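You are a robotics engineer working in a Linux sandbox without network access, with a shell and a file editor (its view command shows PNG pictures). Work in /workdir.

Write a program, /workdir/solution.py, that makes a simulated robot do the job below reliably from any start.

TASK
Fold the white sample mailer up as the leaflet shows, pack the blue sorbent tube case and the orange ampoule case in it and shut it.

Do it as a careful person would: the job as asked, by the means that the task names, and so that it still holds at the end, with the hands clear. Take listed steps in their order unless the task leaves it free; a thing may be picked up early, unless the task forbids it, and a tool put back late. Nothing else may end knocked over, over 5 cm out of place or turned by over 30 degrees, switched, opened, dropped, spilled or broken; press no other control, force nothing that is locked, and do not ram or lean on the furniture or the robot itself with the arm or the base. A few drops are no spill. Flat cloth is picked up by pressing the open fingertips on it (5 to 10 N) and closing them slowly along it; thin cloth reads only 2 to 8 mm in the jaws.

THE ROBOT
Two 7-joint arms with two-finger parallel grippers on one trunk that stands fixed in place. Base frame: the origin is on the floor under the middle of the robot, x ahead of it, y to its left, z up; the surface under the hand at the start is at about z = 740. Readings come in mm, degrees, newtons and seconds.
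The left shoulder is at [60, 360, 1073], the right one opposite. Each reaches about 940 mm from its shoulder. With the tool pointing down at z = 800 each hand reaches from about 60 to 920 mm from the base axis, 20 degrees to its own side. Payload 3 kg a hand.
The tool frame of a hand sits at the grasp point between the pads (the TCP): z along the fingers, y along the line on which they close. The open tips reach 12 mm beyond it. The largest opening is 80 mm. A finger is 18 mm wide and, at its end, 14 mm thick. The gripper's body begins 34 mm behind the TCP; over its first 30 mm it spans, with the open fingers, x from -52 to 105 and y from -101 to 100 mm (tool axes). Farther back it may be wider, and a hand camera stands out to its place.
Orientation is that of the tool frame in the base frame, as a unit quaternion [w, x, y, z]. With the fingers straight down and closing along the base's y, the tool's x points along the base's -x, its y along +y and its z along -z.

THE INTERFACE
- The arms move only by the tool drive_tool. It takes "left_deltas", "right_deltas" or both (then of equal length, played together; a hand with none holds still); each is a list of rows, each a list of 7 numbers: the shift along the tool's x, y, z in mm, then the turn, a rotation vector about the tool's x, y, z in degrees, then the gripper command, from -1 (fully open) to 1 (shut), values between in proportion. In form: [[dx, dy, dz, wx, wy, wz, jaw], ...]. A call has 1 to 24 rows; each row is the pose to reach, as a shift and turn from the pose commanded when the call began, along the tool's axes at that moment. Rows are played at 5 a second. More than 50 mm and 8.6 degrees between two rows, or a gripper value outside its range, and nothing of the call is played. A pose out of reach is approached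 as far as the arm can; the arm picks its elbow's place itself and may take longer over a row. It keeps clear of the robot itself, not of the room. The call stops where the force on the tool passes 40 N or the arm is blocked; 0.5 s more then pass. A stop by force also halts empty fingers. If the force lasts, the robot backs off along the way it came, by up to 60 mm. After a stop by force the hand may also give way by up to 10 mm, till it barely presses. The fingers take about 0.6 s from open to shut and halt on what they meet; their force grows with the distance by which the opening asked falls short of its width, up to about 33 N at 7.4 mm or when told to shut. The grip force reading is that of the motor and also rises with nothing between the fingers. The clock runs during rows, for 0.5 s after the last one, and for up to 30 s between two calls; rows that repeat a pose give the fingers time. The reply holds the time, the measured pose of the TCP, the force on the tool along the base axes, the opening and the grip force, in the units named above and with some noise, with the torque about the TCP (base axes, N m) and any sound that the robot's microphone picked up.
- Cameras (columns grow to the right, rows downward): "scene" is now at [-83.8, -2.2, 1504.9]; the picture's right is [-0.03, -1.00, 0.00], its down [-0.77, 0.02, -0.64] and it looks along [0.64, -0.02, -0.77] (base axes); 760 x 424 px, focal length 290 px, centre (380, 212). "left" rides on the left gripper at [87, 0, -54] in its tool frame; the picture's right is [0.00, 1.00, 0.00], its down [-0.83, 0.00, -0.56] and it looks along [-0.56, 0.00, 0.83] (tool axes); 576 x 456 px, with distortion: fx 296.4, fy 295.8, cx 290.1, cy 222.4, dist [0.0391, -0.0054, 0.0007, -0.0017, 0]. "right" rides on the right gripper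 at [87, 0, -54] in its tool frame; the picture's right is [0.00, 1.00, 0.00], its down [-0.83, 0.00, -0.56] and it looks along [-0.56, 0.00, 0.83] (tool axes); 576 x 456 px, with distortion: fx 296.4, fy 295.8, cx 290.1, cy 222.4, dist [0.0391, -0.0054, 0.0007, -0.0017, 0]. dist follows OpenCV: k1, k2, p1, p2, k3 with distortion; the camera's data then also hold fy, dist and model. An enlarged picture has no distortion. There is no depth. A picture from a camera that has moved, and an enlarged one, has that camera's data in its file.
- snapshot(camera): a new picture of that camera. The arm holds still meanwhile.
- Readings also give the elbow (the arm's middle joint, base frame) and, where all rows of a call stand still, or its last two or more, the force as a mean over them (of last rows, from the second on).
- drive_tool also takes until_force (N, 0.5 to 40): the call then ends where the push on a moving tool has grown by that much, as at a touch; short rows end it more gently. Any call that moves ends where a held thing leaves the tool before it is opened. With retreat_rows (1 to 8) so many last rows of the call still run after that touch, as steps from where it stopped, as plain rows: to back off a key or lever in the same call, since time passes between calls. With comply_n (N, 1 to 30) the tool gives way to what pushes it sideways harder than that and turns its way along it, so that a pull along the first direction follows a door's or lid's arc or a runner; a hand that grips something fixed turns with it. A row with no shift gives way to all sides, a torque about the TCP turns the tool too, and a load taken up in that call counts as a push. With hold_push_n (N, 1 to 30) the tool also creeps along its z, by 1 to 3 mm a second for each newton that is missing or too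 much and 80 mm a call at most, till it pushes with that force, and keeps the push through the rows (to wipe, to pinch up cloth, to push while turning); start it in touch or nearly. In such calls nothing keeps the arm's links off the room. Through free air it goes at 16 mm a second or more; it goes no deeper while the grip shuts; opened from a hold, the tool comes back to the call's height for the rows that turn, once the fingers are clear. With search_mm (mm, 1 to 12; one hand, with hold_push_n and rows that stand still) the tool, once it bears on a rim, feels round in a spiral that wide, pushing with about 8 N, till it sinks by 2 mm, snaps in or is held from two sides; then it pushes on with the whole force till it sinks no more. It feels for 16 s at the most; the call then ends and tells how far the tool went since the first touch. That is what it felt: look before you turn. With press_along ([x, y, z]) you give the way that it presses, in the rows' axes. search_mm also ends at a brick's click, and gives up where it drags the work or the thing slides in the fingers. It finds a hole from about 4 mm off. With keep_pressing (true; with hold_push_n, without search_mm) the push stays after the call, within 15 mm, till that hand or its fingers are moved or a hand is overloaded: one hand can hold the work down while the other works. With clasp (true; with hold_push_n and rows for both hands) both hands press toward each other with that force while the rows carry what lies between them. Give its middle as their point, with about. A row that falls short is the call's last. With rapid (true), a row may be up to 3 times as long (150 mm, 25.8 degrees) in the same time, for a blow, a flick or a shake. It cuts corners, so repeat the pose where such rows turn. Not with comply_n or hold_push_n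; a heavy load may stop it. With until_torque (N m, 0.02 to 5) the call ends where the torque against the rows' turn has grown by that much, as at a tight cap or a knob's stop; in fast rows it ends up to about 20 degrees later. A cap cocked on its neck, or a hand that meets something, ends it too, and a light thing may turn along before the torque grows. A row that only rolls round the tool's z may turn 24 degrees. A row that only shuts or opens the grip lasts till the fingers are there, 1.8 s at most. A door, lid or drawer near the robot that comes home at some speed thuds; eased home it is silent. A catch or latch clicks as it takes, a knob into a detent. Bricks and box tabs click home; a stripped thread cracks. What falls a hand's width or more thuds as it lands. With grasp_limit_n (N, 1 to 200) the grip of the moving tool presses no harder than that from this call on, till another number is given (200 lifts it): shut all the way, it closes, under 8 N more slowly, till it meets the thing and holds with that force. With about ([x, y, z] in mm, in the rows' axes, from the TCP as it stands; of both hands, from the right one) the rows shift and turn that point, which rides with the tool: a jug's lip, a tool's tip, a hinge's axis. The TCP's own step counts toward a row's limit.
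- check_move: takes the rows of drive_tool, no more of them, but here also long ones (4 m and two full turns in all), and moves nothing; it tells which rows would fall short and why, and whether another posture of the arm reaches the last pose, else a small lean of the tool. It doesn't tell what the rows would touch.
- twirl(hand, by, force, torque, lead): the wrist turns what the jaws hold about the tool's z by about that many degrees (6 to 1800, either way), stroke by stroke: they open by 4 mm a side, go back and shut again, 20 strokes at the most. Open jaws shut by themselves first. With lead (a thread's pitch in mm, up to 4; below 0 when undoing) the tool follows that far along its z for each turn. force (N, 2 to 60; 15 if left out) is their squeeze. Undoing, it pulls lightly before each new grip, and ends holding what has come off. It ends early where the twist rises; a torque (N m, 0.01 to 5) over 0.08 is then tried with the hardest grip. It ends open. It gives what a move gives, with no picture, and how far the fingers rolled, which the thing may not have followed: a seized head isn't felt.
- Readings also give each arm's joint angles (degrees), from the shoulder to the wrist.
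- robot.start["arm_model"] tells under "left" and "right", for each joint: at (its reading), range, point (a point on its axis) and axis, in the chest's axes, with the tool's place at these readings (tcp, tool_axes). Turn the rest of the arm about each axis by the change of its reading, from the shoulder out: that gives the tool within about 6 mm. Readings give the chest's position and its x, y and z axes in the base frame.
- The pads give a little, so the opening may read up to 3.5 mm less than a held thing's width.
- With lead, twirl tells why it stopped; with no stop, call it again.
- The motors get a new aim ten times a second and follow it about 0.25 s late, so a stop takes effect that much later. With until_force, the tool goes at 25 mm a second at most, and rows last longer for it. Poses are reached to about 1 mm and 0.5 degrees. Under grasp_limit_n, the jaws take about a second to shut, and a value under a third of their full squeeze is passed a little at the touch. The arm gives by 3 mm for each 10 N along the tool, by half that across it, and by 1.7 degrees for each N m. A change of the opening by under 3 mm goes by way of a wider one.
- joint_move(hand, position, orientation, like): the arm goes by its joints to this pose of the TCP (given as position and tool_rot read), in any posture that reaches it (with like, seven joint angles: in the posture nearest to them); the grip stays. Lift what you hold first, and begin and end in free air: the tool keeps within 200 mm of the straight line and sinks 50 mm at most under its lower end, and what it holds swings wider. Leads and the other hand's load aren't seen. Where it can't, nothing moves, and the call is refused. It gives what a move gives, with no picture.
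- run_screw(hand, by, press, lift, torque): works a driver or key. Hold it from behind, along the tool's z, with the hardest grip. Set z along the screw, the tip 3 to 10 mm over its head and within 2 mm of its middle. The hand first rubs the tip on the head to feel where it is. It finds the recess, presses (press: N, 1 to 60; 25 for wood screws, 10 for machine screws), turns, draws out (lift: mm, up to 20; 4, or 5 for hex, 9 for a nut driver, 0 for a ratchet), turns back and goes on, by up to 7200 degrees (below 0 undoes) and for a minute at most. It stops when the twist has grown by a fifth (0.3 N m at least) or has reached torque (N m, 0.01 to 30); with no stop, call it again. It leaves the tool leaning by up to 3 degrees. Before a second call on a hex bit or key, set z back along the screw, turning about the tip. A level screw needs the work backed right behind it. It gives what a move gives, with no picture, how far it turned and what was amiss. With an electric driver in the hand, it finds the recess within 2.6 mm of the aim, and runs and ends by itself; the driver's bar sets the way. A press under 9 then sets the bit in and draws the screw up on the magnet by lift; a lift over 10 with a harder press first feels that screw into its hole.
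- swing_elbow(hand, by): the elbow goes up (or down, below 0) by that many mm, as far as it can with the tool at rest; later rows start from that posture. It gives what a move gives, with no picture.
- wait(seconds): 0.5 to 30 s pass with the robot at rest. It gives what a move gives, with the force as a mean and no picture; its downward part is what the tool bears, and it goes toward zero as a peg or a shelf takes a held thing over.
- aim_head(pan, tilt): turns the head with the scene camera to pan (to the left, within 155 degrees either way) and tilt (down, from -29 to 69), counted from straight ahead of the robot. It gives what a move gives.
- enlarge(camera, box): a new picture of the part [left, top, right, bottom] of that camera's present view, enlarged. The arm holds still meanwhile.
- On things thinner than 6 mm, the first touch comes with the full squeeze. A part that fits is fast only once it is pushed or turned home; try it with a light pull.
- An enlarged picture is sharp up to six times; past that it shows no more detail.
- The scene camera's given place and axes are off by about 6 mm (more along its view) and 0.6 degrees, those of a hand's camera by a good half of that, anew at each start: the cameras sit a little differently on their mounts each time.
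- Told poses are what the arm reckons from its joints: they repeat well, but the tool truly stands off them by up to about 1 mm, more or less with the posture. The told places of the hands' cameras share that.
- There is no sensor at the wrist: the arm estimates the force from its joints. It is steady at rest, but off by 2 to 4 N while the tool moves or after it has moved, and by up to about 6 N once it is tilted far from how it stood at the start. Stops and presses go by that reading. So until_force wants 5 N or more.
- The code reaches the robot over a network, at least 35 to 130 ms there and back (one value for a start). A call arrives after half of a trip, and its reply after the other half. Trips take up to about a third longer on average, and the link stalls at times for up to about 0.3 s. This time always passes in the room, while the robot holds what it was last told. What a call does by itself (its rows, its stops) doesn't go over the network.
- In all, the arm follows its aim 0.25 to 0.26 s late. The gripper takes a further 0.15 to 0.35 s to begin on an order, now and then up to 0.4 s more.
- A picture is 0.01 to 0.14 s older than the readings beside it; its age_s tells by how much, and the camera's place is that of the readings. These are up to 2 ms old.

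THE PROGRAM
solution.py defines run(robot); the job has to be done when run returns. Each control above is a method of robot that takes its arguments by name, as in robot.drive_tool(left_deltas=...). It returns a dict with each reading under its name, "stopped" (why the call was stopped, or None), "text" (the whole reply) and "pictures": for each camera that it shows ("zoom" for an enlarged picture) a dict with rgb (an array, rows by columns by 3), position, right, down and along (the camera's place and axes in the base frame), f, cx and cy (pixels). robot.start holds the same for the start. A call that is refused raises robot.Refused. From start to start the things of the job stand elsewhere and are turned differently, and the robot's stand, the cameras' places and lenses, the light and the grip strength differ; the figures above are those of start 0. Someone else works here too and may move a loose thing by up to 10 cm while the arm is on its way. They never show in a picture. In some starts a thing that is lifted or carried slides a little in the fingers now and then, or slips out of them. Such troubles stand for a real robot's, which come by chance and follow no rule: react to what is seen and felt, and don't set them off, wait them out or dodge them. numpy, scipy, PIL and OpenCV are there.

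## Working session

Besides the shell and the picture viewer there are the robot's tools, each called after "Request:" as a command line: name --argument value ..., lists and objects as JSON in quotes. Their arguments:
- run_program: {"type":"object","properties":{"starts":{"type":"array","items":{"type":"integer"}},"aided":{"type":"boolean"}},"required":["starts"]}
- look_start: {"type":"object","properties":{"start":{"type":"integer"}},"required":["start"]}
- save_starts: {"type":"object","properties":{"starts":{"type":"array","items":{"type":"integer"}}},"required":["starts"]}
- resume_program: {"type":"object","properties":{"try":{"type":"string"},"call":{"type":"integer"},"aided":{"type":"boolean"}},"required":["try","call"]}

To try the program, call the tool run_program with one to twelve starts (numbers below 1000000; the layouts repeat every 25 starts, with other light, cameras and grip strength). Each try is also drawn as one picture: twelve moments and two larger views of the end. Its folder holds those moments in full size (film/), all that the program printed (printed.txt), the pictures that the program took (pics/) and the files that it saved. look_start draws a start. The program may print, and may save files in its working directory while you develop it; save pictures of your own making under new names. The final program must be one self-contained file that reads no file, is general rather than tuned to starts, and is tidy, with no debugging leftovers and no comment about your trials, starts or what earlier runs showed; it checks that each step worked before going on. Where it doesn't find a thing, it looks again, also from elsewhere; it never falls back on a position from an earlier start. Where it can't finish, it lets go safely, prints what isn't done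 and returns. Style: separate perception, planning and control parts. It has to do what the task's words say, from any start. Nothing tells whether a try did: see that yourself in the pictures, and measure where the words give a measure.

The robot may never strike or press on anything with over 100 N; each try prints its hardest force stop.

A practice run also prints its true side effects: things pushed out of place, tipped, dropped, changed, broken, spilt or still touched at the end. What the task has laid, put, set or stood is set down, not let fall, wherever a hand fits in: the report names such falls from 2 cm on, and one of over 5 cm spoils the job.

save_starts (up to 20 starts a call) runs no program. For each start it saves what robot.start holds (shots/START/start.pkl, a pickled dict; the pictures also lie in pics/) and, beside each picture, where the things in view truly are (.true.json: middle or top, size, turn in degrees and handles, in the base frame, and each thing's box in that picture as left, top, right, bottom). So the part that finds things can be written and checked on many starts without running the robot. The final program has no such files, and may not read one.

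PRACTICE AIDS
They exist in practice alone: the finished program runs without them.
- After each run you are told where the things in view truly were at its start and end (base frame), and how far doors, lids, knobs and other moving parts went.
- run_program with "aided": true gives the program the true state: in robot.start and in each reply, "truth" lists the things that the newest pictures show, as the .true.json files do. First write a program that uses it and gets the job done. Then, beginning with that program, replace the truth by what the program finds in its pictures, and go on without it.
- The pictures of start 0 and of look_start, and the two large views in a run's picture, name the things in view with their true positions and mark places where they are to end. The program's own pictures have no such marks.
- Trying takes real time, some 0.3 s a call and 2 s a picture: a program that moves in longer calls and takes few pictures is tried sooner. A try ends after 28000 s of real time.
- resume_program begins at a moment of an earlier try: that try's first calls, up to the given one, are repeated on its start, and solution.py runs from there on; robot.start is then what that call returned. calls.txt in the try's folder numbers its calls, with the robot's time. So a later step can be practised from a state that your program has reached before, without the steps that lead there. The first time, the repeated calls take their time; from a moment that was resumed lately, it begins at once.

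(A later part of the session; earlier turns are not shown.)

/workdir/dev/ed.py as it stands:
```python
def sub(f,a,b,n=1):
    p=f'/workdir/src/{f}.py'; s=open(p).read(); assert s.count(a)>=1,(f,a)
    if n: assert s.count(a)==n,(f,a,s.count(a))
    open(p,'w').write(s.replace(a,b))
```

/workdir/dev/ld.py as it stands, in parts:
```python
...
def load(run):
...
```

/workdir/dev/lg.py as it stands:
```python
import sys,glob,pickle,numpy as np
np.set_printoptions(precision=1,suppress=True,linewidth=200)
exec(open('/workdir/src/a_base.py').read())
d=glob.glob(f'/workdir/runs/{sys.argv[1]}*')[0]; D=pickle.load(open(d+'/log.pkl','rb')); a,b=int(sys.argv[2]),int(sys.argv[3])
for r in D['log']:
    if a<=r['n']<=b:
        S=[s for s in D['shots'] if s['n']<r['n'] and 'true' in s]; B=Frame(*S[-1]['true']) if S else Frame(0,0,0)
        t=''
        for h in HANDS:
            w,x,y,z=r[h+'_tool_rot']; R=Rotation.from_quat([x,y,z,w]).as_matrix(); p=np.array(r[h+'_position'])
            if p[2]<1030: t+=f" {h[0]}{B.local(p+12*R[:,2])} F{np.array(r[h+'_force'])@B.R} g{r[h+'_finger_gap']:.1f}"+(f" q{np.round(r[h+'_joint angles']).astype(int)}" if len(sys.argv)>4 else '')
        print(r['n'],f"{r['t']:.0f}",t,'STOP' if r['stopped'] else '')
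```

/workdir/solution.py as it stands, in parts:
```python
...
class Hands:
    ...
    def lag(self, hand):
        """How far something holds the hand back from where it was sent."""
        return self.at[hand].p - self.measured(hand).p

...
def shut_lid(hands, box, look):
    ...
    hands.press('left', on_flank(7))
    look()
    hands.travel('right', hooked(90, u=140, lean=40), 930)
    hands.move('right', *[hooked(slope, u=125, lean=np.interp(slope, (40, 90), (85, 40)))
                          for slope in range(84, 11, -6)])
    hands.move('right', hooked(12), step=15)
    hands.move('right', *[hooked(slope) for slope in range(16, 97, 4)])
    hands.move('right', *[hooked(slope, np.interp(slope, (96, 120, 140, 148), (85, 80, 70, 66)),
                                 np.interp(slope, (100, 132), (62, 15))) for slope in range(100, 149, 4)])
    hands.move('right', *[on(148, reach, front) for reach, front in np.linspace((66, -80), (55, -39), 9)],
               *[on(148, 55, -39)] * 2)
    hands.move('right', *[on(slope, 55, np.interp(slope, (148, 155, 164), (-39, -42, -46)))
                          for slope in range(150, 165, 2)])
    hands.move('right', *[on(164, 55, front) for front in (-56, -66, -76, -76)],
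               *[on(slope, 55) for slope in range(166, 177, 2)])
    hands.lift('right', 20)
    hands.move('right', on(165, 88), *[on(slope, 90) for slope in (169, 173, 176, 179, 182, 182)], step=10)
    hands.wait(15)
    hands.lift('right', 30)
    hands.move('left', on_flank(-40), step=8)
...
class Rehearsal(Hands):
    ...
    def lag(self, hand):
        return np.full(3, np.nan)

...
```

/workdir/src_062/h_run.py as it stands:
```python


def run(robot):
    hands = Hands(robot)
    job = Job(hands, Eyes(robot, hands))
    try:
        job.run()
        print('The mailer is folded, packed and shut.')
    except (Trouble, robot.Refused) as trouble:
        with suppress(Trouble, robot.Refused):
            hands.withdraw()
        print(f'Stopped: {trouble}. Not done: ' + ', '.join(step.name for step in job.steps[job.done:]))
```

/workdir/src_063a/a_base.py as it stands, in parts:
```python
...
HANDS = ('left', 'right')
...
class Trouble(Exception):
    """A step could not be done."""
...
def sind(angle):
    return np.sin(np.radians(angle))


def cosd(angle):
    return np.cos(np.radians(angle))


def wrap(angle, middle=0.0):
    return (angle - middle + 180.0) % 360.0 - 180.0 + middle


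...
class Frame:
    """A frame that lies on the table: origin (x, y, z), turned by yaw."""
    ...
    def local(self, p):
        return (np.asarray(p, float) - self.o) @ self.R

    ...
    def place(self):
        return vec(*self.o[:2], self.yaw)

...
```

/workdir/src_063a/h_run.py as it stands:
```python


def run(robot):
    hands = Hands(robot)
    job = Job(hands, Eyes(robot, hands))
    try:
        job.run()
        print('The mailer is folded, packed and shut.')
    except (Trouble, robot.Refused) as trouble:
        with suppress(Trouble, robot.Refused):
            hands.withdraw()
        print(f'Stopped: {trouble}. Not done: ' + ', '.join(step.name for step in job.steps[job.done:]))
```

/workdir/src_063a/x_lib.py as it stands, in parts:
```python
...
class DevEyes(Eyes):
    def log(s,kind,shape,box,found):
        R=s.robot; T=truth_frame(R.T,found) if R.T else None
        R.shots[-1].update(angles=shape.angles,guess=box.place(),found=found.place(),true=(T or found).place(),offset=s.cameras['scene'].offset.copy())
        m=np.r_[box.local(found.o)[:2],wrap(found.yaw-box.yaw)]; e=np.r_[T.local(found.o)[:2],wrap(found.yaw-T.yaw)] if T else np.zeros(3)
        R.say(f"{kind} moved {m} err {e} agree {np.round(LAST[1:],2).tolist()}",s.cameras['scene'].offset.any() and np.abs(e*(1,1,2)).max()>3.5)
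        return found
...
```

```bash
cd /workdir && rm -rf src_063a && cp -r src src_063 && cat dev/sm.py && python3 dev/sm.py 063 | cut -c1-250
```

```text
import sys,glob,pickle,re
for d in sorted(glob.glob(f'/workdir/runs/{sys.argv[1]}_*'),key=lambda s:int(s.split('start')[-1])):
    if len(sys.argv)>2 and d.split('start')[-1] not in sys.argv[2:]: continue
    D=pickle.load(open(d+'/log.pkl','rb')); print('==',d.split('/')[-1]); seen=set()
    for r in D['log']:
        for l in r['text'].split('\n'):
            if 'out of reach' in l or l.startswith('stopped'):
                k=l[:80]
                if k in seen: continue
                seen.add(k); print(' ',r['n'],r['tag'],':',re.sub(r'\(the readings.*','',l).replace('approached as far as the arm can','').replace('the force on the tool passed its limit','force')[:260])
== 063_start103
  221 right side wall : stopped in row 4 (right hand): the held thing left the tool; the commanded pose is now the measured one
  261 left side wall : stopped in row 2 (left hand): the held thing left the tool; the commanded pose is now the measured one
== 063_start107
  76 back wall : stopped in row 2 (left hand): force at 40 N 
  92 back wall : stopped in row 3 (left hand): force at 40 N 
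== 063_start108
  244 right side wall : stopped in row 5 (right hand): force at 40 N 
== 063_start113
  216 right side wall : stopped in row 4 (right hand): the held thing left the tool; the commanded pose is now the measured one
== 063_start114
  189 right ears : right hand out of reach, : row 4 (row 4: joint 5, 6 at its end (1 is at the shoulder); short by 36.0 mm and 7.0 degrees)
== 063_start115
  189 right ears : right hand out of reach, : row 4 (row 4: joint 5, 6 at its end (1 is at the shoulder); short by 36.0 mm and 6.0 degrees)
== 063_start116
  178 right ears : right hand out of reach, : row 3 (row 3: joint 5, 6 at its end (1 is at the shoulder); short by 12.0 mm and 1.0 degrees)
== 063_start117
  90 back wall : stopped in row 7 (left hand): force at 40 N 
  433 lid : stopped in row 8 (right hand): force at 42 N 
  434 lid : stopped in row 4 (right hand): the held thing left the tool; the commanded pose is now the measured one
== 063_start118
  88 back wall : stopped in row 4 (left hand): force at 40 N 
== 063_start119
== 063_start120
  205 right ears : right hand out of reach, : row 4 (row 4: joint 5, 6 at its end (1 is at the shoulder); short by 36.0 mm and 7.0 degrees)
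== 063_start121
```

```bash
cd /workdir && python3 - <<'E'
import pickle,glob,numpy as np
np.set_printoptions(precision=1,suppress=True,linewidth=220)
exec(open('/workdir/src/a_base.py').read())
for f in sorted(glob.glob('/workdir/runs/0[56]*/log.pkl')):
    D=pickle.load(open(f,'rb')); L=D['log']
    for i,r in enumerate(L):
        if r['stopped'] and 'passed its limit' in r['stopped']:
            S=[s for s in D['shots'] if s['n']<r['n'] and 'true' in s]; B=Frame(*S[-1]['true']) if S else Frame(0,0,0)
            n0=min(q['n'] for q in L if q['tag']==r['tag'])
            t=''
            for h in HANDS:
                w,x,y,z=r[h+'_tool_rot']; R=Rotation.from_quat([x,y,z,w]).as_matrix(); p=np.array(r[h+'_position'])
                t+=f" {h[0]}{B.local(p+12*R[:,2]).round()} F{(np.array(r[h+'_force'])@B.R).round()}"
            print(f.split('/')[-2],r['tag'],r['n'],r['n']-n0,r['stopped'][11:32],t,B.place().round())
E
```

```text
051_start53 back wall 73 11 row 5 (left hand): th  l[-1. -0.  6.] F[-0. -0.  0.] r[ -0. 280.   3.] F[-1. -0.  2.] [ 601. -184.  170.]
051_start55 back wall 71 9 row 2 (left hand): th  l[ 0. -2.  6.] F[-2.  0.  2.] r[  0. 279.   4.] F[-1.  0. -0.] [ 622. -182.  170.]
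051_start58 front wall 57 34 row 4 (right hand): t  l[   4. -123.    3.] F[ 3. -1.  0.] r[0. 1. 6.] F[-0.  2.  3.] [ 620. -179.  170.]
052_start57 blue case 88 81 row 2 (left hand): th  l[-285.  224.   22.] F[-1.  2.  4.] r[ 302. -181.  288.] F[ 1.  2. -0.] [ 611. -178.  -90.]
052_start57 blue case 205 198 row 2 (left hand): th  l[-287.  217.   21.] F[-2. -1.  5.] r[ 302. -181.  288.] F[ 2.  1. -2.] [ 611. -178.  -90.]
052_start57 blue case 276 269 row 3 (left hand): th  l[-290.  212.   21.] F[-2.  1.  3.] r[ 302. -181.  288.] F[ 0.  2. -2.] [ 611. -178.  -90.]
054_start59 front wall 47 25 row 10 (right hand):   l[ 226. -471.  288.] F[-2.  0.  1.] r[-1.  3.  5.] F[-1. -1. -0.] [ 659. -140. -180.]
054_start64 lid 401 10 row 11 (left hand): t  l[-92.  -0.  61.] F[-1. -0.  2.] r[ 15. -15.  94.] F[ 0. -1.  2.] [ 580. -219.  -89.]
058_start82 back wall 81 13 row 4 (left hand): th  l[-1. -3.  4.] F[-1. -2.  2.] r[  0. 254.  20.] F[ 1.  1. -1.] [ 702. -124.  179.]
058_start85 left side wall 246 23 row 5 (left hand): th  l[-91.   0.  18.] F[-0. -2. -0.] r[ 58. -56.  34.] F[-3.  2. -1.] [ 601. -177.  -89.]
058_start91 lid 428 10 row 10 (left hand): t  l[-93.   1.  60.] F[ 0.  2. -1.] r[ 15. -17.  94.] F[ 0. -0.  3.] [ 578. -142.  -90.]
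058_start98 front wall 56 30 row 3 (left hand): th  l[   1. -101.   36.] F[-3. -2. -1.] r[ 1. 86.  6.] F[-1. -1. -0.] [ 580. -201.  170.]
062_start105 back wall 75 11 row 6 (left hand): th  l[-0. -1.  5.] F[ 2. -2.  4.] r[ -0. 280.   4.] F[-0. -0. -1.] [ 621. -184.  169.]
063_start107 back wall 76 10 row 2 (left hand): th  l[-2. -2.  6.] F[-0. -1.  0.] r[  1. 280.   5.] F[-1.  1.  1.] [ 702. -122.  180.]
063_start107 back wall 92 26 row 3 (left hand): th  l[-3.  1.  6.] F[-2.  3.  6.] r[250. 354. 279.] F[-4. -1. -1.] [ 703. -122.  180.]
063_start108 right side wall 244 23 row 5 (right hand): t  l[-58. -56.  35.] F[0. 1. 2.] r[90.  0. 18.] F[ 1. -2.  2.] [ 600. -241.  -91.]
063_start117 back wall 90 12 row 7 (left hand): th  l[-0. -1.  5.] F[ 0.  0. -1.] r[  2. 280.   4.] F[-2.  0. -0.] [ 662. -141.  179.]
063_start117 lid 433 11 row 8 (right hand): t  l[-93.   2.  59.] F[-2.  0. -0.] r[ 16. -10. 103.] F[ 0. -0.  9.] [ 602. -179.  -92.]
063_start118 back wall 88 9 row 4 (left hand): th  l[-2. -3.  5.] F[ 0. -1.  1.] r[  1. 280.   5.] F[-2.  2. -1.] [ 621. -186.  169.]
```

```bash
cd /workdir && python3 dev/lg.py 063_start107 68 112 q | cut -c1-200; python3 dev/lg.py 063_start117 80 92 q | cut -c1-200;  python3 dev/lg.py 063_start117 424 470 | cut -c1-200; python3 - <<'E'
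import pickle
D=pickle.load(open('/workdir/runs/063_start107/log.pkl','rb'))
print([r['text'] for r in D['log'] if r['n']==76][0])
E
```

```text
68 130  l[-0.7 -0.7 14.1] F[ 1.3 -0.1  0.8] g80.0 q[ 22  71  22  58 -11  47 -55] 
69 133  l[-1.9 -0.3  5.8] F[ 6.2 -4.3 16.4] g80.0 q[ 22  72  22  56 -11  47 -56] 
71 138  l[-1.7 -0.4  5.8] F[ 5.8 -2.4 16.8] g80.0 q[ 22  72  22  56 -11  47 -56] r[  0.4 288.1  12.7] F[ 0.4 -0.2  1.5] g40.1 q[ -2  43  -2 104   3  33  82] 
72 139  l[-1.7 -0.4  5.8] F[ 5.  -2.1 16. ] g80.0 q[ 22  72  22  56 -11  47 -56] r[ -0.2 287.6   1.1] F[-0.1  0.3  2.4] g40.1 q[ -2  44  -2 104   3  32  81] 
73 140  l[-1.7 -0.4  5.8] F[ 5.  -2.6 16.2] g80.0 q[ 22  72  22  56 -11  47 -56] r[  0.1 281.9   1.3] F[0.5 7.  0.6] g39.9 q[ -1  44  -3 104   3  32  82] 
74 141  l[-1.8 -0.4  5.8] F[ 4.7 -2.5 16. ] g80.0 q[ 22  72  22  56 -11  47 -56] r[  0.1 281.9   1.3] F[0.7 5.8 2.3] g39.9 q[ -1  44  -3 104   3  32  82] 
75 142  l[-1.8 -0.5  5.8] F[ 4.2 -2.3 15.9] g80.0 q[ 22  72  22  56 -11  47 -56] r[ -0.3 281.9   5.1] F[-1.8  6.4  1.1] g40.1 q[ -2  43  -2 109   4  23  82] 
76 144  l[-1.8 -1.7  6.1] F[-0.3 -1.1  0.4] g80.0 q[ 22  72  22  56 -11  47 -55] r[  1.1 280.2   4.6] F[-1.1  1.2  0.6] g40.1 q[ -1  42  -3 109   4  23  84] STOP
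77 145  l[-1.8 -1.5  6.2] F[-0.5 -0.7 -0.3] g80.0 q[ 22  72  22  56 -11  47 -56] r[  0.8 280.2   4.7] F[0.6 0.9 0.3] g40.1 q[ -1  42  -3 109   4  22  84] 
78 146  l[-1.6 -8.6 34.8] F[-2.  -0.3 -0.2] g80.0 q[ 20  67  23  61 -11  47 -55] r[  0.8 280.4   4.7] F[ 0.5  0.9 -0.9] g40.1 q[ -1  42  -3 109   4  22  84] 
79 148  l[-1.7 -8.7 34.8] F[-2.  -0.  -0.1] g80.0 q[ 20  67  23  61 -11  47 -55] r[  0.8 280.3   4.7] F[-0.3  0.4 -0.6] g40.1 q[ -1  42  -3 109   4  22  84] 
80 149  l[-1.7 -8.6 34.7] F[-1.8 -0.  -0.3] g80.0 q[ 20  67  23  61 -11  47 -55] r[  3.9 280.2  34.1] F[ 1.3 -0.3 -0.7] g40.1 q[  0  38  -3 111   4  25  84] 
81 154  r[  3.8 280.3  34. ] F[ 0.6  0.3 -0.4] g40.1 q[  0  38  -3 111   4  25  84] 
82 159  
83 160  
84 161  
87 166  l[-0.9 -0.3 61.3] F[ 1.6 -1.6 -0.6] g80.0 q[ 20  65  24  61 -12  49 -54] 
89 168  l[-1.6 -0.6 14.3] F[ 0.2 -1.  -1.2] g80.0 q[ 21  71  24  57 -12  47 -55] 
90 171  l[-2.6  0.3  5.9] F[ 7.2 -4.  17.1] g80.0 q[ 22  73  23  55 -12  47 -55] 
92 172  l[-3.1  1.2  6.1] F[-1.7  3.   6.3] g80.0 q[ 22  72  23  56 -12  47 -55] STOP
93 174  l[-2.2  0.5  5.9] F[ 0.  -0.1  2.3] g80.0 q[ 22  73  23  55 -12  47 -55] 
94 175  l[-2.3 -7.3 34.4] F[ 0.  -0.3 -2. ] g80.0 q[ 20  68  24  60 -12  47 -55] 
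95 176  l[-2.2 -7.  34.5] F[ 0.4 -1.  -2.4] g80.0 q[ 20  68  24  60 -12  47 -55] 
96 177  l[-2.2 -7.1 34.6] F[ 0.7 -0.5 -2.3] g80.0 q[ 20  68  24  60 -12  47 -55] 
97 178  l[-2.2 -6.9 34.7] F[ 0.6 -0.4 -1.9] g80.0 q[ 20  68  24  60 -12  47 -55] 
98 183  
99 184  
100 185  
103 190  l[-0.3 -1.6 61.9] F[ 1.4 -2.4  0.2] g80.0 q[ 20  66  25  59 -13  50 -54] 
105 193  l[ 0.2 -1.8 13.8] F[ 1.3 -0.3 -0.4] g80.0 q[ 21  72  24  55 -13  48 -55] 
106 195  l[-0.5 -1.8  5.7] F[ 7.9 -5.  17.8] g80.0 q[ 21  74  24  54 -13  48 -55] 
108 200  l[-0.6 -1.6  5.8] F[ 4.2 -3.7 18. ] g80.0 q[ 22  74  24  53 -13  48 -55] r[  0.2 287.8  12.6] F[ 1.9 -0.3  2.2] g40.1 q[  0  44  -4 103   5  34  80] 
109 202  l[-0.6 -1.5  5.8] F[ 3.5 -3.2 17.6] g80.0 q[ 22  74  24  53 -13  48 -55] r[  0.1 287.6   1.1] F[1.2 0.7 4.4] g40.1 q[  0  45  -4 102   5  33  80] 
110 204  l[-0.6 -1.5  5.8] F[ 3.3 -3.3 17.7] g80.0 q[ 22  74  24  53 -13  48 -55] r[ -0.2 282.    1.2] F[-2.4  8.   3. ] g40.3 q[  0  45  -4 102   5  33  81] 
111 204  l[-0.6 -1.5  5.8] F[ 3.  -3.2 17.4] g80.0 q[ 22  74  24  53 -13  48 -55] r[ -0.2 282.    1.2] F[0.1 5.8 3.5] g40.3 q[  0  45  -4 102   5  33  81] 
112 206  l[-0.7 -1.6  5.8] F[ 2.8 -2.9 17.2] g80.0 q[ 22  74  24  53 -13  48 -56] r[ -0.4 282.    4.8] F[-1.8  7.4  1.4] g40.3 q[  0  43  -4 107   6  24  80] 
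80 167  l[ 0.5 -2.3 14.3] F[-0.8 -2.   0.2] g80.1 q[ 19  66  27  69 -18  41 -48] 
81 169  l[-0.2 -1.4  4.3] F[ 3.9 -4.2 14.1] g80.1 q[ 20  68  27  67 -18  41 -49] 
83 174  l[-0.3 -1.2  4.3] F[ 2.6 -3.3 13.6] g80.1 q[ 20  68  27  67 -18  41 -49] r[  1.2 286.9  12.1] F[-1.3 -0.8 -0.5] g40.0 q[-19  39  12 113 -15  29  91] 
84 175  l[-0.3 -1.2  4.3] F[ 2.9 -3.1 13.8] g80.1 q[ 20  68  27  67 -18  41 -49] r[  0.9 286.9   0.2] F[-1.  -0.7 -1.4] g40.0 q[-18  41  11 113 -15  28  91] 
85 177  l[-0.4 -1.4  4.3] F[ 3.2 -3.2 13.8] g80.1 q[ 20  68  27  67 -18  41 -49] r[  0.5 280.7   0.8] F[-0.1  6.9 -1.4] g40.0 q[-17  40  11 113 -15  28  92] 
86 178  l[-0.4 -1.5  4.3] F[ 2.9 -3.3 13.5] g80.1 q[ 20  68  27  67 -18  41 -49] r[  0.4 280.7   0.5] F[0.9 5.  0. ] g39.8 q[-17  41  11 113 -15  28  92] 
87 179  l[-0.4 -1.7  4.3] F[ 3.1 -3.7 13.6] g80.1 q[ 20  68  27  67 -18  41 -49] r[  0.6 280.3   5.1] F[-1.6  4.2 -2. ] g39.8 q[-17  39  10 117 -16  19  93] 
88 180  l[-0.4 -1.8  4.6] F[ 3.1 -4.5 13.7] g80.1 q[ 20  68  27  67 -18  41 -49] r[  1.  279.4   4.5] F[-1.3  6.1 -2. ] g40.0 q[-16  39   9 118 -15  19  96] 
89 181  l[-0.4 -1.8  4.6] F[ 3.2 -3.4 13.4] g80.1 q[ 20  68  27  67 -18  41 -49] r[  1.4 280.8   5. ] F[-1.1  5.3 -1.5] g40.0 q[-16  39   8 118 -14  18  98] 
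90 183  l[-0.1 -1.3  4.9] F[ 0.4  0.4 -0.8] g80.1 q[ 20  68  27  67 -18  41 -49] r[  1.5 279.9   3.8] F[-2.2  0.1 -0.1] g40.0 q[-23  40  15 114  -8  27  90] STOP
91 185  l[-0.7 -1.9  4.8] F[ 0.6  1.  -0.1] g80.1 q[ 20  68  27  67 -18  41 -49] r[  1.6 279.2   3.7] F[-1.8 -0.3  0.4] g40.0 q[-23  40  16 114  -8  27  90] 
92 186  l[-0.6 -9.9 33.1] F[ 0.6  0.5 -0.7] g80.1 q[ 18  64  28  72 -18  42 -49] r[  1.6 279.3   3.7] F[-2.2 -1.3  0.9] g40.0 q[-23  40  15 114  -8  27  90] 
424 900  l[-98.1   0.8  71.6] F[-3.3  1.  -0.9] g64.0 
425 902  l[-92.9   1.3  60.8] F[-4.6 -3.2 12. ] g63.8 
427 908  l[-92.6   1.4  60.7] F[-4.5 -1.   9.8] g64.0 r[139.   19.5 146.2] F[-0.1 -1.4 -0.2] g80.1 
428 913  l[-92.7   1.3  60.5] F[-3.8 -0.6  9.2] g64.0 r[123.7 132.4 115.5] F[-0.5 -2.9  1.5] g80.1 
429 914  l[-92.7   1.4  60.5] F[-3.7 -0.9  9.6] g64.0 r[ 61.1 132.4 116.5] F[-0.1 -3.3  1.4] g80.1 
430 919  l[-92.6   1.8  59.7] F[-2.6  0.6  6.9] g63.8 r[ 62.   10.2 145.2] F[ 0.7  2.5 -0.8] g80.1 
431 923  l[-92.6   1.7  59.5] F[-3.4  2.1  5.7] g63.8 r[ 13.8 -36.9 102.1] F[ 1.7 -3.3 11.7] g80.1 
432 926  l[-92.8   1.7  59.5] F[-2.7  2.2  5.3] g63.8 r[ 15.3  -9.8 102.3] F[ 5.5  1.5 18.2] g61.4 
433 928  l[-92.9   2.   59.1] F[-2.   0.3 -0.4] g64.2 r[ 15.7 -10.4 103.5] F[ 0.3 -0.3  8.8] g56.3 STOP
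434 930  l[-92.9   1.9  59.6] F[-1.2  1.5 -0.4] g63.8 r[ 15.7 -12.1  99.1] F[-1.2  2.2  0. ] g51.5 STOP
435 931  l[-92.8   1.9  59.2] F[-1.7  0.9 -1.9] g64.0 r[ 15.9 -14.4 129.8] F[-2.5  1.9 -1.4] g50.6 
436 932  l[-92.8   1.9  59.3] F[-1.5  0.9 -1.9] g64.0 r[ 15.9 -14.5 129.6] F[-2.3  1.6 -1.5] g50.6 
437 934  l[-111.6    1.5   82.7] F[-1.3 -0.6 -0.5] g64.0 r[ 15.9 -14.4 129.5] F[-2.6  2.1 -1.6] g50.6 
438 938  l[-111.8    1.8   82.5] F[-0.7 -0.9 -0.5] g64.0 
439 943  
440 945  
441 946  
444 952  l[-108.7    0.1   99.7] F[-3.1 -0.  -0.5] g64.0 
446 954  l[-97.3   0.6  72.4] F[-2.5 -0.3  0.3] g64.0 
447 957  l[-92.6   0.8  60.6] F[-3.6 -1.  10.2] g63.8 
449 961  l[-93.2   0.9  60.3] F[-4.1 -1.8  9.6] g63.8 r[138.5  18.9 146.3] F[-1.7  0.2 -1.5] g80.1 
450 966  l[-93.3   0.9  60.2] F[-3.1 -0.2  7. ] g63.8 r[123.7 131.9 116. ] F[-2.8  0.7 -0.8] g80.1 
451 968  l[-93.3   0.9  60.1] F[-2.5 -1.2  7.4] g63.8 r[ 60.7 132.7 116.2] F[-1.6 -0.2  0.5] g80.1 
452 973  l[-93.8   1.2  60.1] F[-2.9  0.2  7.5] g64.0 r[ 61.4  10.4 145.7] F[-1.   0.6  0.2] g80.1 
453 976  l[-94.    1.2  59.8] F[-3.8 -0.6  7.6] g64.0 r[ 14.4 -37.5  98. ] F[-0.8  1.6  3.7] g80.1 
454 979  l[-93.3   1.5  59.3] F[-2.6 -0.1  6.9] g64.0 r[ 14.3 -14.8  91.5] F[-0.2 -1.9  0. ] g51.0 
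455 981  l[-93.4   1.6  59.3] F[-3.   0.5  7.5] g64.0 r[ 14.  -19.7  80.4] F[ 1.3 -3.4  7.5] g51.7 
456 984  l[-93.6   1.2  58.5] F[-3.1  0.4  5.3] g64.0 r[ 14.4 -37.4  67.1] F[-0.9  2.1  4.4] g79.4 
457 985  l[-93.6   1.3  58.4] F[-3.4  0.1  5.6] g64.0 r[ 14.7 -37.1  86.1] F[-1.3  1.3 -2.8] g79.6 
458 988  l[-93.6   1.2  58.4] F[-2.9  0.2  5.4] g64.0 r[ 14.2 -72.4  59.7] F[0.4 0.7 2.4] g79.6 
459 1003  l[-93.6   1.2  58.4] F[-2.7  0.4  5.5] g64.0 r[ 14.2 -72.3  59.6] F[0.3 1.7 2.1] g79.6 
460 1004  l[-93.6   1.2  58.4] F[-2.6  0.9  5.2] g64.0 r[ 14.5 -73.1  89.1] F[-0.6  0.5 -2.6] g79.6 
461 1006  l[-109.     0.3   99.9] F[-1.3  0.1 -1.3] g64.0 r[ 14.4 -72.8  89. ] F[-0.5  1.1 -1.8] g79.6 
462 1012  r[ 14.  -72.7  88.9] F[0.3 1.9 0.7] g79.6 
463 1013  r[ 14.4 -72.7  88.9] F[ 0.7  1.3 -0.2] g79.6 
464 1014  r[ 14.2 -72.6  88.9] F[ 1.4  0.9 -0.3] g79.6 
465 1019  
466 1020  
467 1021  
t: 143.8
left_position: [703.4, -117.4, 757.7]
left_tool_rot: [0.091, 0.704, 0.698, -0.091]
left_force: [0.3, 1.1, 0.4]
left_ft_torque: [-0.08, 0.05, 0.02]
left_finger_gap: 80.0
left_grip_force: 0.0
left_joint angles: [22.0, 72.0, 22.2, 56.1, -11.0, 46.6, -55.4]
left_elbow: [349.2, 210.1, 1098.2]
right_position: [697.4, -402.2, 756.5]
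right_tool_rot: [0.04, 0.71, 0.703, 0.034]
right_force: [1.1, -1.2, 0.6]
right_ft_torque: [0.06, 0.16, -0.17]
right_finger_gap: 40.1
right_grip_force: 0.0
right_joint angles: [-0.7, 42.4, -2.8, 109.1, 4.3, 22.6, 84.0]
right_elbow: [334.0, -368.0, 1251.0]
right joints allow a turn about the tool's z of: [70.0, -330.0]
chest position: [0.1, -0.1, 1073.0]
chest axes: [[1.0, 0.0, 0.0], [0.0, 1.0, 0.0], [0.0, 0.0, 1.0]]
head pan, tilt: [-7.9, 48.1]
stops so far: 1, the hardest at 40 N
stopped in row 2 (left hand): the force on the tool passed its limit at 40 N (the readings are from after the stop); the commanded pose is now the measured one
```

```bash
cd /workdir && cat > dev/ld2.py <<'E'
import pickle,glob,sys,numpy as np
np.set_printoptions(precision=1,suppress=True,linewidth=220)
exec(open('/workdir/src/a_base.py').read())
for f in sorted(sum([glob.glob(f'/workdir/runs/{a}_*/log.pkl') for a in sys.argv[1:]],[])):
    D=pickle.load(open(f,'rb')); L=[r for r in D['log'] if r['tag']=='lid']
    for i,r in enumerate(L[:-3]):
        S=[s for s in D['shots'] if s['n']<r['n'] and 'true' in s]; B=Frame(*S[-1]['true']); G=Frame(*S[-1]['found'])
        def st(r,h='right'):
            w,x,y,z=r[h+'_tool_rot']; R=Rotation.from_quat([x,y,z,w]).as_matrix(); p=np.array(r[h+'_position'])
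            return B.local(p+12*R[:,2]),np.array(r[h+'_force'])@B.R
        p,F=st(r)
        if abs(p[0]-61)<6 and abs(p[1]-10)<8 and p[2]>135:
            K=S[-1]['known']
            print(f.split('/')[-2][-9:],'err',np.r_[B.local(G.o)[:2],wrap(G.yaw-B.yaw)],*[f'{st(q)[0].round()} F{st(q)[1][2]-F[2]:.0f}' for q in L[i+1:i+4]],{k:round(K.get(k,0)) for k in('back','lid','tuck','left wing','right wing','front')})
E
python3 dev/ld2.py 054 058 062 063
```

```text
4_start56 err [-0.3  0.6  0. ] [ 15. -38.  97.] F1 [ 15. -15.  91.] F1 [ 15. -20.  80.] F5 {'back': 84, 'lid': -63, 'tuck': 64, 'left wing': 98, 'right wing': 98, 'front': 88}
4_start59 err [1.  0.1 0.2] [ 16. -39.  96.] F2 [ 17. -16.  90.] F2 [ 16. -21.  78.] F5 {'back': 84, 'lid': -63, 'tuck': 64, 'left wing': 98, 'right wing': 98, 'front': 88}
4_start62 err [ 0.8 -0.3  0.1] [ 16. -39.  97.] F3 [ 16. -15.  91.] F2 [ 16. -20.  78.] F5 {'back': 84, 'lid': -64, 'tuck': 64, 'left wing': 97, 'right wing': 98, 'front': 88}
4_start64 err [ 0.1 -1.   0. ] [ 15. -39.  97.] F1 [ 15. -15.  94.] F1 [ 15. -16.  94.] F1 {'back': 85, 'lid': -64, 'tuck': 65, 'left wing': 97, 'right wing': 98, 'front': 88}
4_start64 err [-0.8 -1.7  0.2] [ 15. -40.  95.] F1 [ 15. -17.  90.] F3 [ 15. -22.  76.] F3 {'back': 88, 'lid': 16, 'tuck': 65, 'left wing': 97, 'right wing': 98, 'front': 88}
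4_start66 err [-0.9 -0.4 -0.1] [ 15. -37.  97.] F2 [ 15. -14.  92.] F3 [ 15. -19.  79.] F3 {'back': 84, 'lid': -63, 'tuck': 64, 'left wing': 97, 'right wing': 99, 'front': 88}
4_start67 err [-0.9 -0.1 -0.1] [ 14. -39.  97.] F1 [ 15. -15.  91.] F0 [ 15. -21.  79.] F4 {'back': 84, 'lid': -63, 'tuck': 64, 'left wing': 98, 'right wing': 97, 'front': 88}
4_start69 err [ 0.2 -0.3 -0.4] [ 15. -38.  98.] F3 [ 15. -16.  92.] F4 [ 15. -21.  80.] F7 {'back': 84, 'lid': -63, 'tuck': 64, 'left wing': 97, 'right wing': 98, 'front': 88}
4_start70 err [ 0.   0.7 -0.2] [ 15. -38.  97.] F3 [ 15. -14.  91.] F2 [ 15. -20.  79.] F8 {'back': 84, 'lid': -64, 'tuck': 64, 'left wing': 97, 'right wing': 97, 'front': 88}
4_start71 err [0.8 0.2 0.1] [ 16. -38.  97.] F5 [ 16. -15.  92.] F5 [ 16. -20.  80.] F9 {'back': 84, 'lid': -63, 'tuck': 64, 'left wing': 98, 'right wing': 98, 'front': 88}
4_start72 err [0.4 1.  0.1] [ 16. -37.  98.] F2 [ 16. -14.  92.] F4 [ 16. -19.  80.] F6 {'back': 84, 'lid': -63, 'tuck': 64, 'left wing': 97, 'right wing': 98, 'front': 88}
4_start83 err [-0.  -1.  -0.2] [ 15. -40.  97.] F2 [ 15. -17.  91.] F2 [ 15. -22.  79.] F7 {'back': 84, 'lid': -64, 'tuck': 64, 'left wing': 98, 'right wing': 97, 'front': 88}
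_start111 err [-0.3  0.6 -0. ] [ 15. -37.  97.] F1 [ 15. -14.  92.] F3 [ 15. -20.  79.] F6 {'back': 84, 'lid': -64, 'tuck': 64, 'left wing': 97, 'right wing': 97, 'front': 88}
8_start77 err [-0.2 -0.2 -0. ] [ 14. -37.  98.] F3 [ 15. -15.  92.] F3 [ 15. -20.  81.] F8 {'back': 84, 'lid': -63, 'tuck': 64, 'left wing': 97, 'right wing': 98, 'front': 88}
8_start78 err [-0.  -0.1  0.2] [ 15. -38.  98.] F2 [ 15. -15.  92.] F2 [ 15. -21.  80.] F5 {'back': 84, 'lid': -64, 'tuck': 64, 'left wing': 98, 'right wing': 97, 'front': 88}
8_start86 err [ 0.   0.1 -0.1] [ 15. -38.  97.] F1 [ 15. -14.  92.] F3 [ 15. -21.  79.] F7 {'back': 84, 'lid': -63, 'tuck': 64, 'left wing': 97, 'right wing': 97, 'front': 88}
8_start88 err [-0.3 -0.5  0.4] [ 15. -38.  97.] F-0 [ 15. -15.  91.] F1 [ 15. -21.  80.] F4 {'back': 84, 'lid': -63, 'tuck': 64, 'left wing': 97, 'right wing': 97, 'front': 88}
8_start90 err [0.4 0.9 0.1] [ 15. -37.  98.] F3 [ 15. -14.  92.] F3 [ 15. -20.  80.] F6 {'back': 84, 'lid': -63, 'tuck': 64, 'left wing': 97, 'right wing': 98, 'front': 88}
8_start91 err [-0.  -0.6  0. ] [ 15. -40.  98.] F1 [ 15. -17.  94.] F1 [ 15. -17.  94.] F2 {'back': 84, 'lid': -63, 'tuck': 64, 'left wing': 98, 'right wing': 97, 'front': 88}
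8_start91 err [ 0.1 -0.5 -0.2] [ 15. -39.  96.] F2 [ 16. -16.  91.] F2 [ 16. -21.  79.] F4 {'back': 87, 'lid': 17, 'tuck': 64, 'left wing': 98, 'right wing': 97, 'front': 88}
8_start93 err [-0.3 -0.5  0.2] [ 14. -39.  98.] F3 [ 15. -16.  92.] F4 [ 14. -21.  81.] F7 {'back': 84, 'lid': -63, 'tuck': 64, 'left wing': 97, 'right wing': 97, 'front': 88}
8_start98 err [-1.1  0.2 -0.4] [ 14. -38.  98.] F4 [ 14. -15.  92.] F3 [ 14. -20.  79.] F6 {'back': 84, 'lid': -63, 'tuck': 64, 'left wing': 98, 'right wing': 97, 'front': 88}
8_start99 err [ 0.2 -0.2  0.1] [ 15. -38.  98.] F2 [ 16. -15.  91.] F3 [ 16. -20.  80.] F7 {'back': 84, 'lid': -63, 'tuck': 64, 'left wing': 98, 'right wing': 97, 'front': 88}
_start100 err [-1.  -0.5 -0.2] [ 14. -39.  96.] F4 [ 14. -16.  91.] F7 [ 14. -21.  78.] F6 {'back': 85, 'lid': -64, 'tuck': 64, 'left wing': 97, 'right wing': 97, 'front': 88}
_start101 err [0.4 0.1 0.1] [ 15. -38. 101.] F8 [ 16. -14.  92.] F2 [ 16. -20.  80.] F7 {'back': 84, 'lid': -64, 'tuck': 64, 'left wing': 97, 'right wing': 97, 'front': 88}
_start102 err [-0.8  1.9  0. ] [ 13. -37.  98.] F2 [ 14. -14.  92.] F4 [ 14. -20.  80.] F8 {'back': 84, 'lid': -64, 'tuck': 64, 'left wing': 97, 'right wing': 97, 'front': 88}
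_start104 err [ 0.5 -1.1  0.1] [ 16. -41.  96.] F2 [ 16. -18.  89.] F2 [ 16. -22.  77.] F3 {'back': 84, 'lid': -64, 'tuck': 64, 'left wing': 97, 'right wing': 96, 'front': 88}
_start105 err [-0.2 -1.   0.2] [ 15. -39.  97.] F3 [ 15. -16.  92.] F3 [ 15. -22.  80.] F7 {'back': 84, 'lid': -64, 'tuck': 64, 'left wing': 98, 'right wing': 97, 'front': 88}
_start106 err [1.6 0.8 0.3] [ 16. -37.  98.] F2 [ 17. -15.  92.] F2 [ 16. -20.  80.] F6 {'back': 84, 'lid': -63, 'tuck': 64, 'left wing': 96, 'right wing': 97, 'front': 88}
_start107 err [ 0.1  1.1 -0.2] [ 15. -37.  98.] F3 [ 16. -13.  92.] F4 [ 16. -19.  80.] F6 {'back': 84, 'lid': -64, 'tuck': 64, 'left wing': 97, 'right wing': 98, 'front': 88}
_start109 err [ 0.2 -0.5 -0.1] [ 15. -39.  97.] F3 [ 16. -15.  92.] F4 [ 15. -21.  79.] F5 {'back': 84, 'lid': -63, 'tuck': 64, 'left wing': 96, 'right wing': 97, 'front': 88}
_start110 err [ 0.4 -0.1  0.4] [ 16. -38.  97.] F0 [ 16. -15.  91.] F2 [ 16. -20.  79.] F3 {'back': 84, 'lid': -64, 'tuck': 64, 'left wing': 98, 'right wing': 98, 'front': 88}
_start112 err [ 0.8 -0.1  0.2] [ 16. -38.  98.] F2 [ 16. -16.  91.] F2 [ 16. -20.  78.] F3 {'back': 84, 'lid': -63, 'tuck': 64, 'left wing': 97, 'right wing': 97, 'front': 88}
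_start103 err [ 1.  -1.1 -0.1] [ 16. -39.  99.] F4 [ 16. -16.  92.] F3 [ 16. -21.  80.] F7 {'back': 84, 'lid': -63, 'tuck': 64, 'left wing': 98, 'right wing': 98, 'front': 88}
_start107 err [ 0.1  1.2 -0.2] [ 15. -37.  97.] F4 [ 16. -13.  91.] F1 [ 16. -19.  77.] F4 {'back': 84, 'lid': -64, 'tuck': 64, 'left wing': 98, 'right wing': 97, 'front': 88}
_start108 err [-0.2 -0.4 -0.6] [ 14. -38.  98.] F4 [ 14. -15.  92.] F3 [ 15. -21.  79.] F4 {'back': 84, 'lid': -63, 'tuck': 64, 'left wing': 98, 'right wing': 97, 'front': 88}
_start113 err [-0.3  0.5  0.3] [ 15. -37.  97.] F2 [ 15. -14.  91.] F3 [ 15. -19.  79.] F2 {'back': 84, 'lid': -63, 'tuck': 64, 'left wing': 97, 'right wing': 98, 'front': 88}
_start114 err [ 1.4 -0.2 -0.4] [ 16. -39.  98.] F3 [ 17. -15.  91.] F2 [ 16. -20.  79.] F5 {'back': 84, 'lid': -63, 'tuck': 64, 'left wing': 97, 'right wing': 97, 'front': 88}
_start115 err [ 0.2 -1.1 -0.3] [ 15. -39.  98.] F3 [ 15. -16.  93.] F4 [ 15. -22.  80.] F8 {'back': 84, 'lid': -63, 'tuck': 64, 'left wing': 97, 'right wing': 97, 'front': 88}
_start116 err [ 1.1 -1.2  0.2] [ 16. -39.  98.] F2 [ 17. -16.  92.] F1 [ 16. -22.  80.] F7 {'back': 84, 'lid': -63, 'tuck': 64, 'left wing': 98, 'right wing': 98, 'front': 88}
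_start117 err [-0.8  0.3  0.1] [ 14. -37. 102.] F12 [ 15. -10. 102.] F19 [ 16. -10. 103.] F10 {'back': 84, 'lid': -64, 'tuck': 64, 'left wing': 98, 'right wing': 98, 'front': 88}
_start117 err [-1.   0.2 -0. ] [ 14. -37.  98.] F4 [ 14. -15.  92.] F-0 [ 14. -20.  80.] F7 {'back': 91, 'lid': 9, 'tuck': 70, 'left wing': 96, 'right wing': 96, 'front': 88}
_start118 err [-1.1 -0.1 -0.3] [ 13. -38.  98.] F4 [ 14. -15.  92.] F1 [ 14. -21.  80.] F6 {'back': 84, 'lid': -64, 'tuck': 64, 'left wing': 97, 'right wing': 98, 'front': 88}
_start119 err [ 0.2 -0.2 -0.1] [ 15. -39.  97.] F3 [ 16. -15.  92.] F1 [ 16. -21.  79.] F7 {'back': 84, 'lid': -63, 'tuck': 64, 'left wing': 98, 'right wing': 98, 'front': 88}
_start120 err [0.7 0.7 0.1] [ 15. -37.  98.] F4 [ 16. -14.  92.] F2 [ 16. -20.  80.] F5 {'back': 84, 'lid': -63, 'tuck': 64, 'left wing': 97, 'right wing': 98, 'front': 88}
_start121 err [0.3 0.3 0.3] [ 15. -38.  97.] F2 [ 16. -15.  92.] F2 [ 16. -20.  80.] F7 {'back': 84, 'lid': -63, 'tuck': 64, 'left wing': 97, 'right wing': 98, 'front': 88}
```

```bash
cd /workdir && python3 - <<'E'
exec(open('/workdir/dev/ed.py').read())
sub('d_moves','''                                 np.interp(slope, (100, 132), (62, 15))) for slope in range(100, 149, 4)])
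''','''                                 np.interp(slope, (100, 132), (62, 15))) for slope in range(100, 149, 4)])
    if hands.lag('right')[2] < -3.8:
        raise Trouble('the lid catches on its way in')
''')
E
python3 - <<'E'
import pickle,glob,sys,numpy as np
exec(open('/workdir/src/a_base.py').read())
zc=740+12+1.4+59*sind(87)+66*sind(148)-1.4*cosd(148); out=[]
for f in sorted(sum([glob.glob(f'/workdir/runs/{a}_*/log.pkl') for a in ('054','058','062','063')],[])):
    D=pickle.load(open(f,'rb')); L=[r for r in D['log'] if r['tag']=='lid']
    for i,r in enumerate(L[:-3]):
        S=[s for s in D['shots'] if s['n']<r['n'] and 'true' in s]; B=Frame(*S[-1]['true'])
        w,x,y,z=r['right_tool_rot']; R=Rotation.from_quat([x,y,z,w]).as_matrix(); p=B.local(np.array(r['right_position'])+12*R[:,2])
        if abs(p[0]-61)<6 and abs(p[1]-10)<8 and p[2]>135: out.append(round(zc-L[i+1]['right_position'][2],1))
print(sorted(float(o) for o in out))
E
./mk.sh h_run.py "" && wc solution.py && awk 'length>120' solution.py | wc -l && python3 -m pyflakes solution.py 2>&1 | head; grep -n "truth\|open(\|pickle" solution.py
```

```text
[-5.6, -4.5, -2.1, -1.8, -1.6, -1.6, -1.5, -1.5, -1.5, -1.4, -1.4, -1.4, -1.4, -1.4, -1.3, -1.3, -1.2, -1.2, -1.2, -1.2, -1.1, -1.1, -1.0, -0.9, -0.9, -0.9, -0.9, -0.8, -0.8, -0.7, -0.7, -0.7, -0.6, -0.5, -0.5, -0.4, -0.4, -0.2, -0.2, -0.1, -0.1, 0.2, 0.3, 0.4, 1.0, 1.3]
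 1584  8846 74384 solution.py
0
python3.13: No module named pyflakes
```

```bash
cd /workdir && sed -i "s/hands.lag('right')\[2\] < -3.8/hands.lag('right')[2] < -3.5/" src/d_moves.py && ./mk.sh h_run.py "" && rm -rf src_064 && cp -r src src_064 && cp solution.py src_064/final.py && python3 -c "
G={}; exec(open('/workdir/solution.py').read(),G); print('run' in G); G['Planner'](G['list_steps'](),G['Bench']())" && tail -14 solution.py
```

```text
True
                raise Trouble(f'the {self.step.name} failed five times')
            self.attempt()


def run(robot):
    hands = Hands(robot)
    job = Job(hands, Eyes(robot, hands))
    try:
        job.run()
        print('The mailer is folded, packed and shut.')
    except (Trouble, robot.Refused) as trouble:
        with suppress(Trouble, robot.Refused):
            hands.withdraw()
        print(f'Stopped: {trouble}. Not done: ' + ', '.join(step.name for step in job.steps[job.done:]))
```

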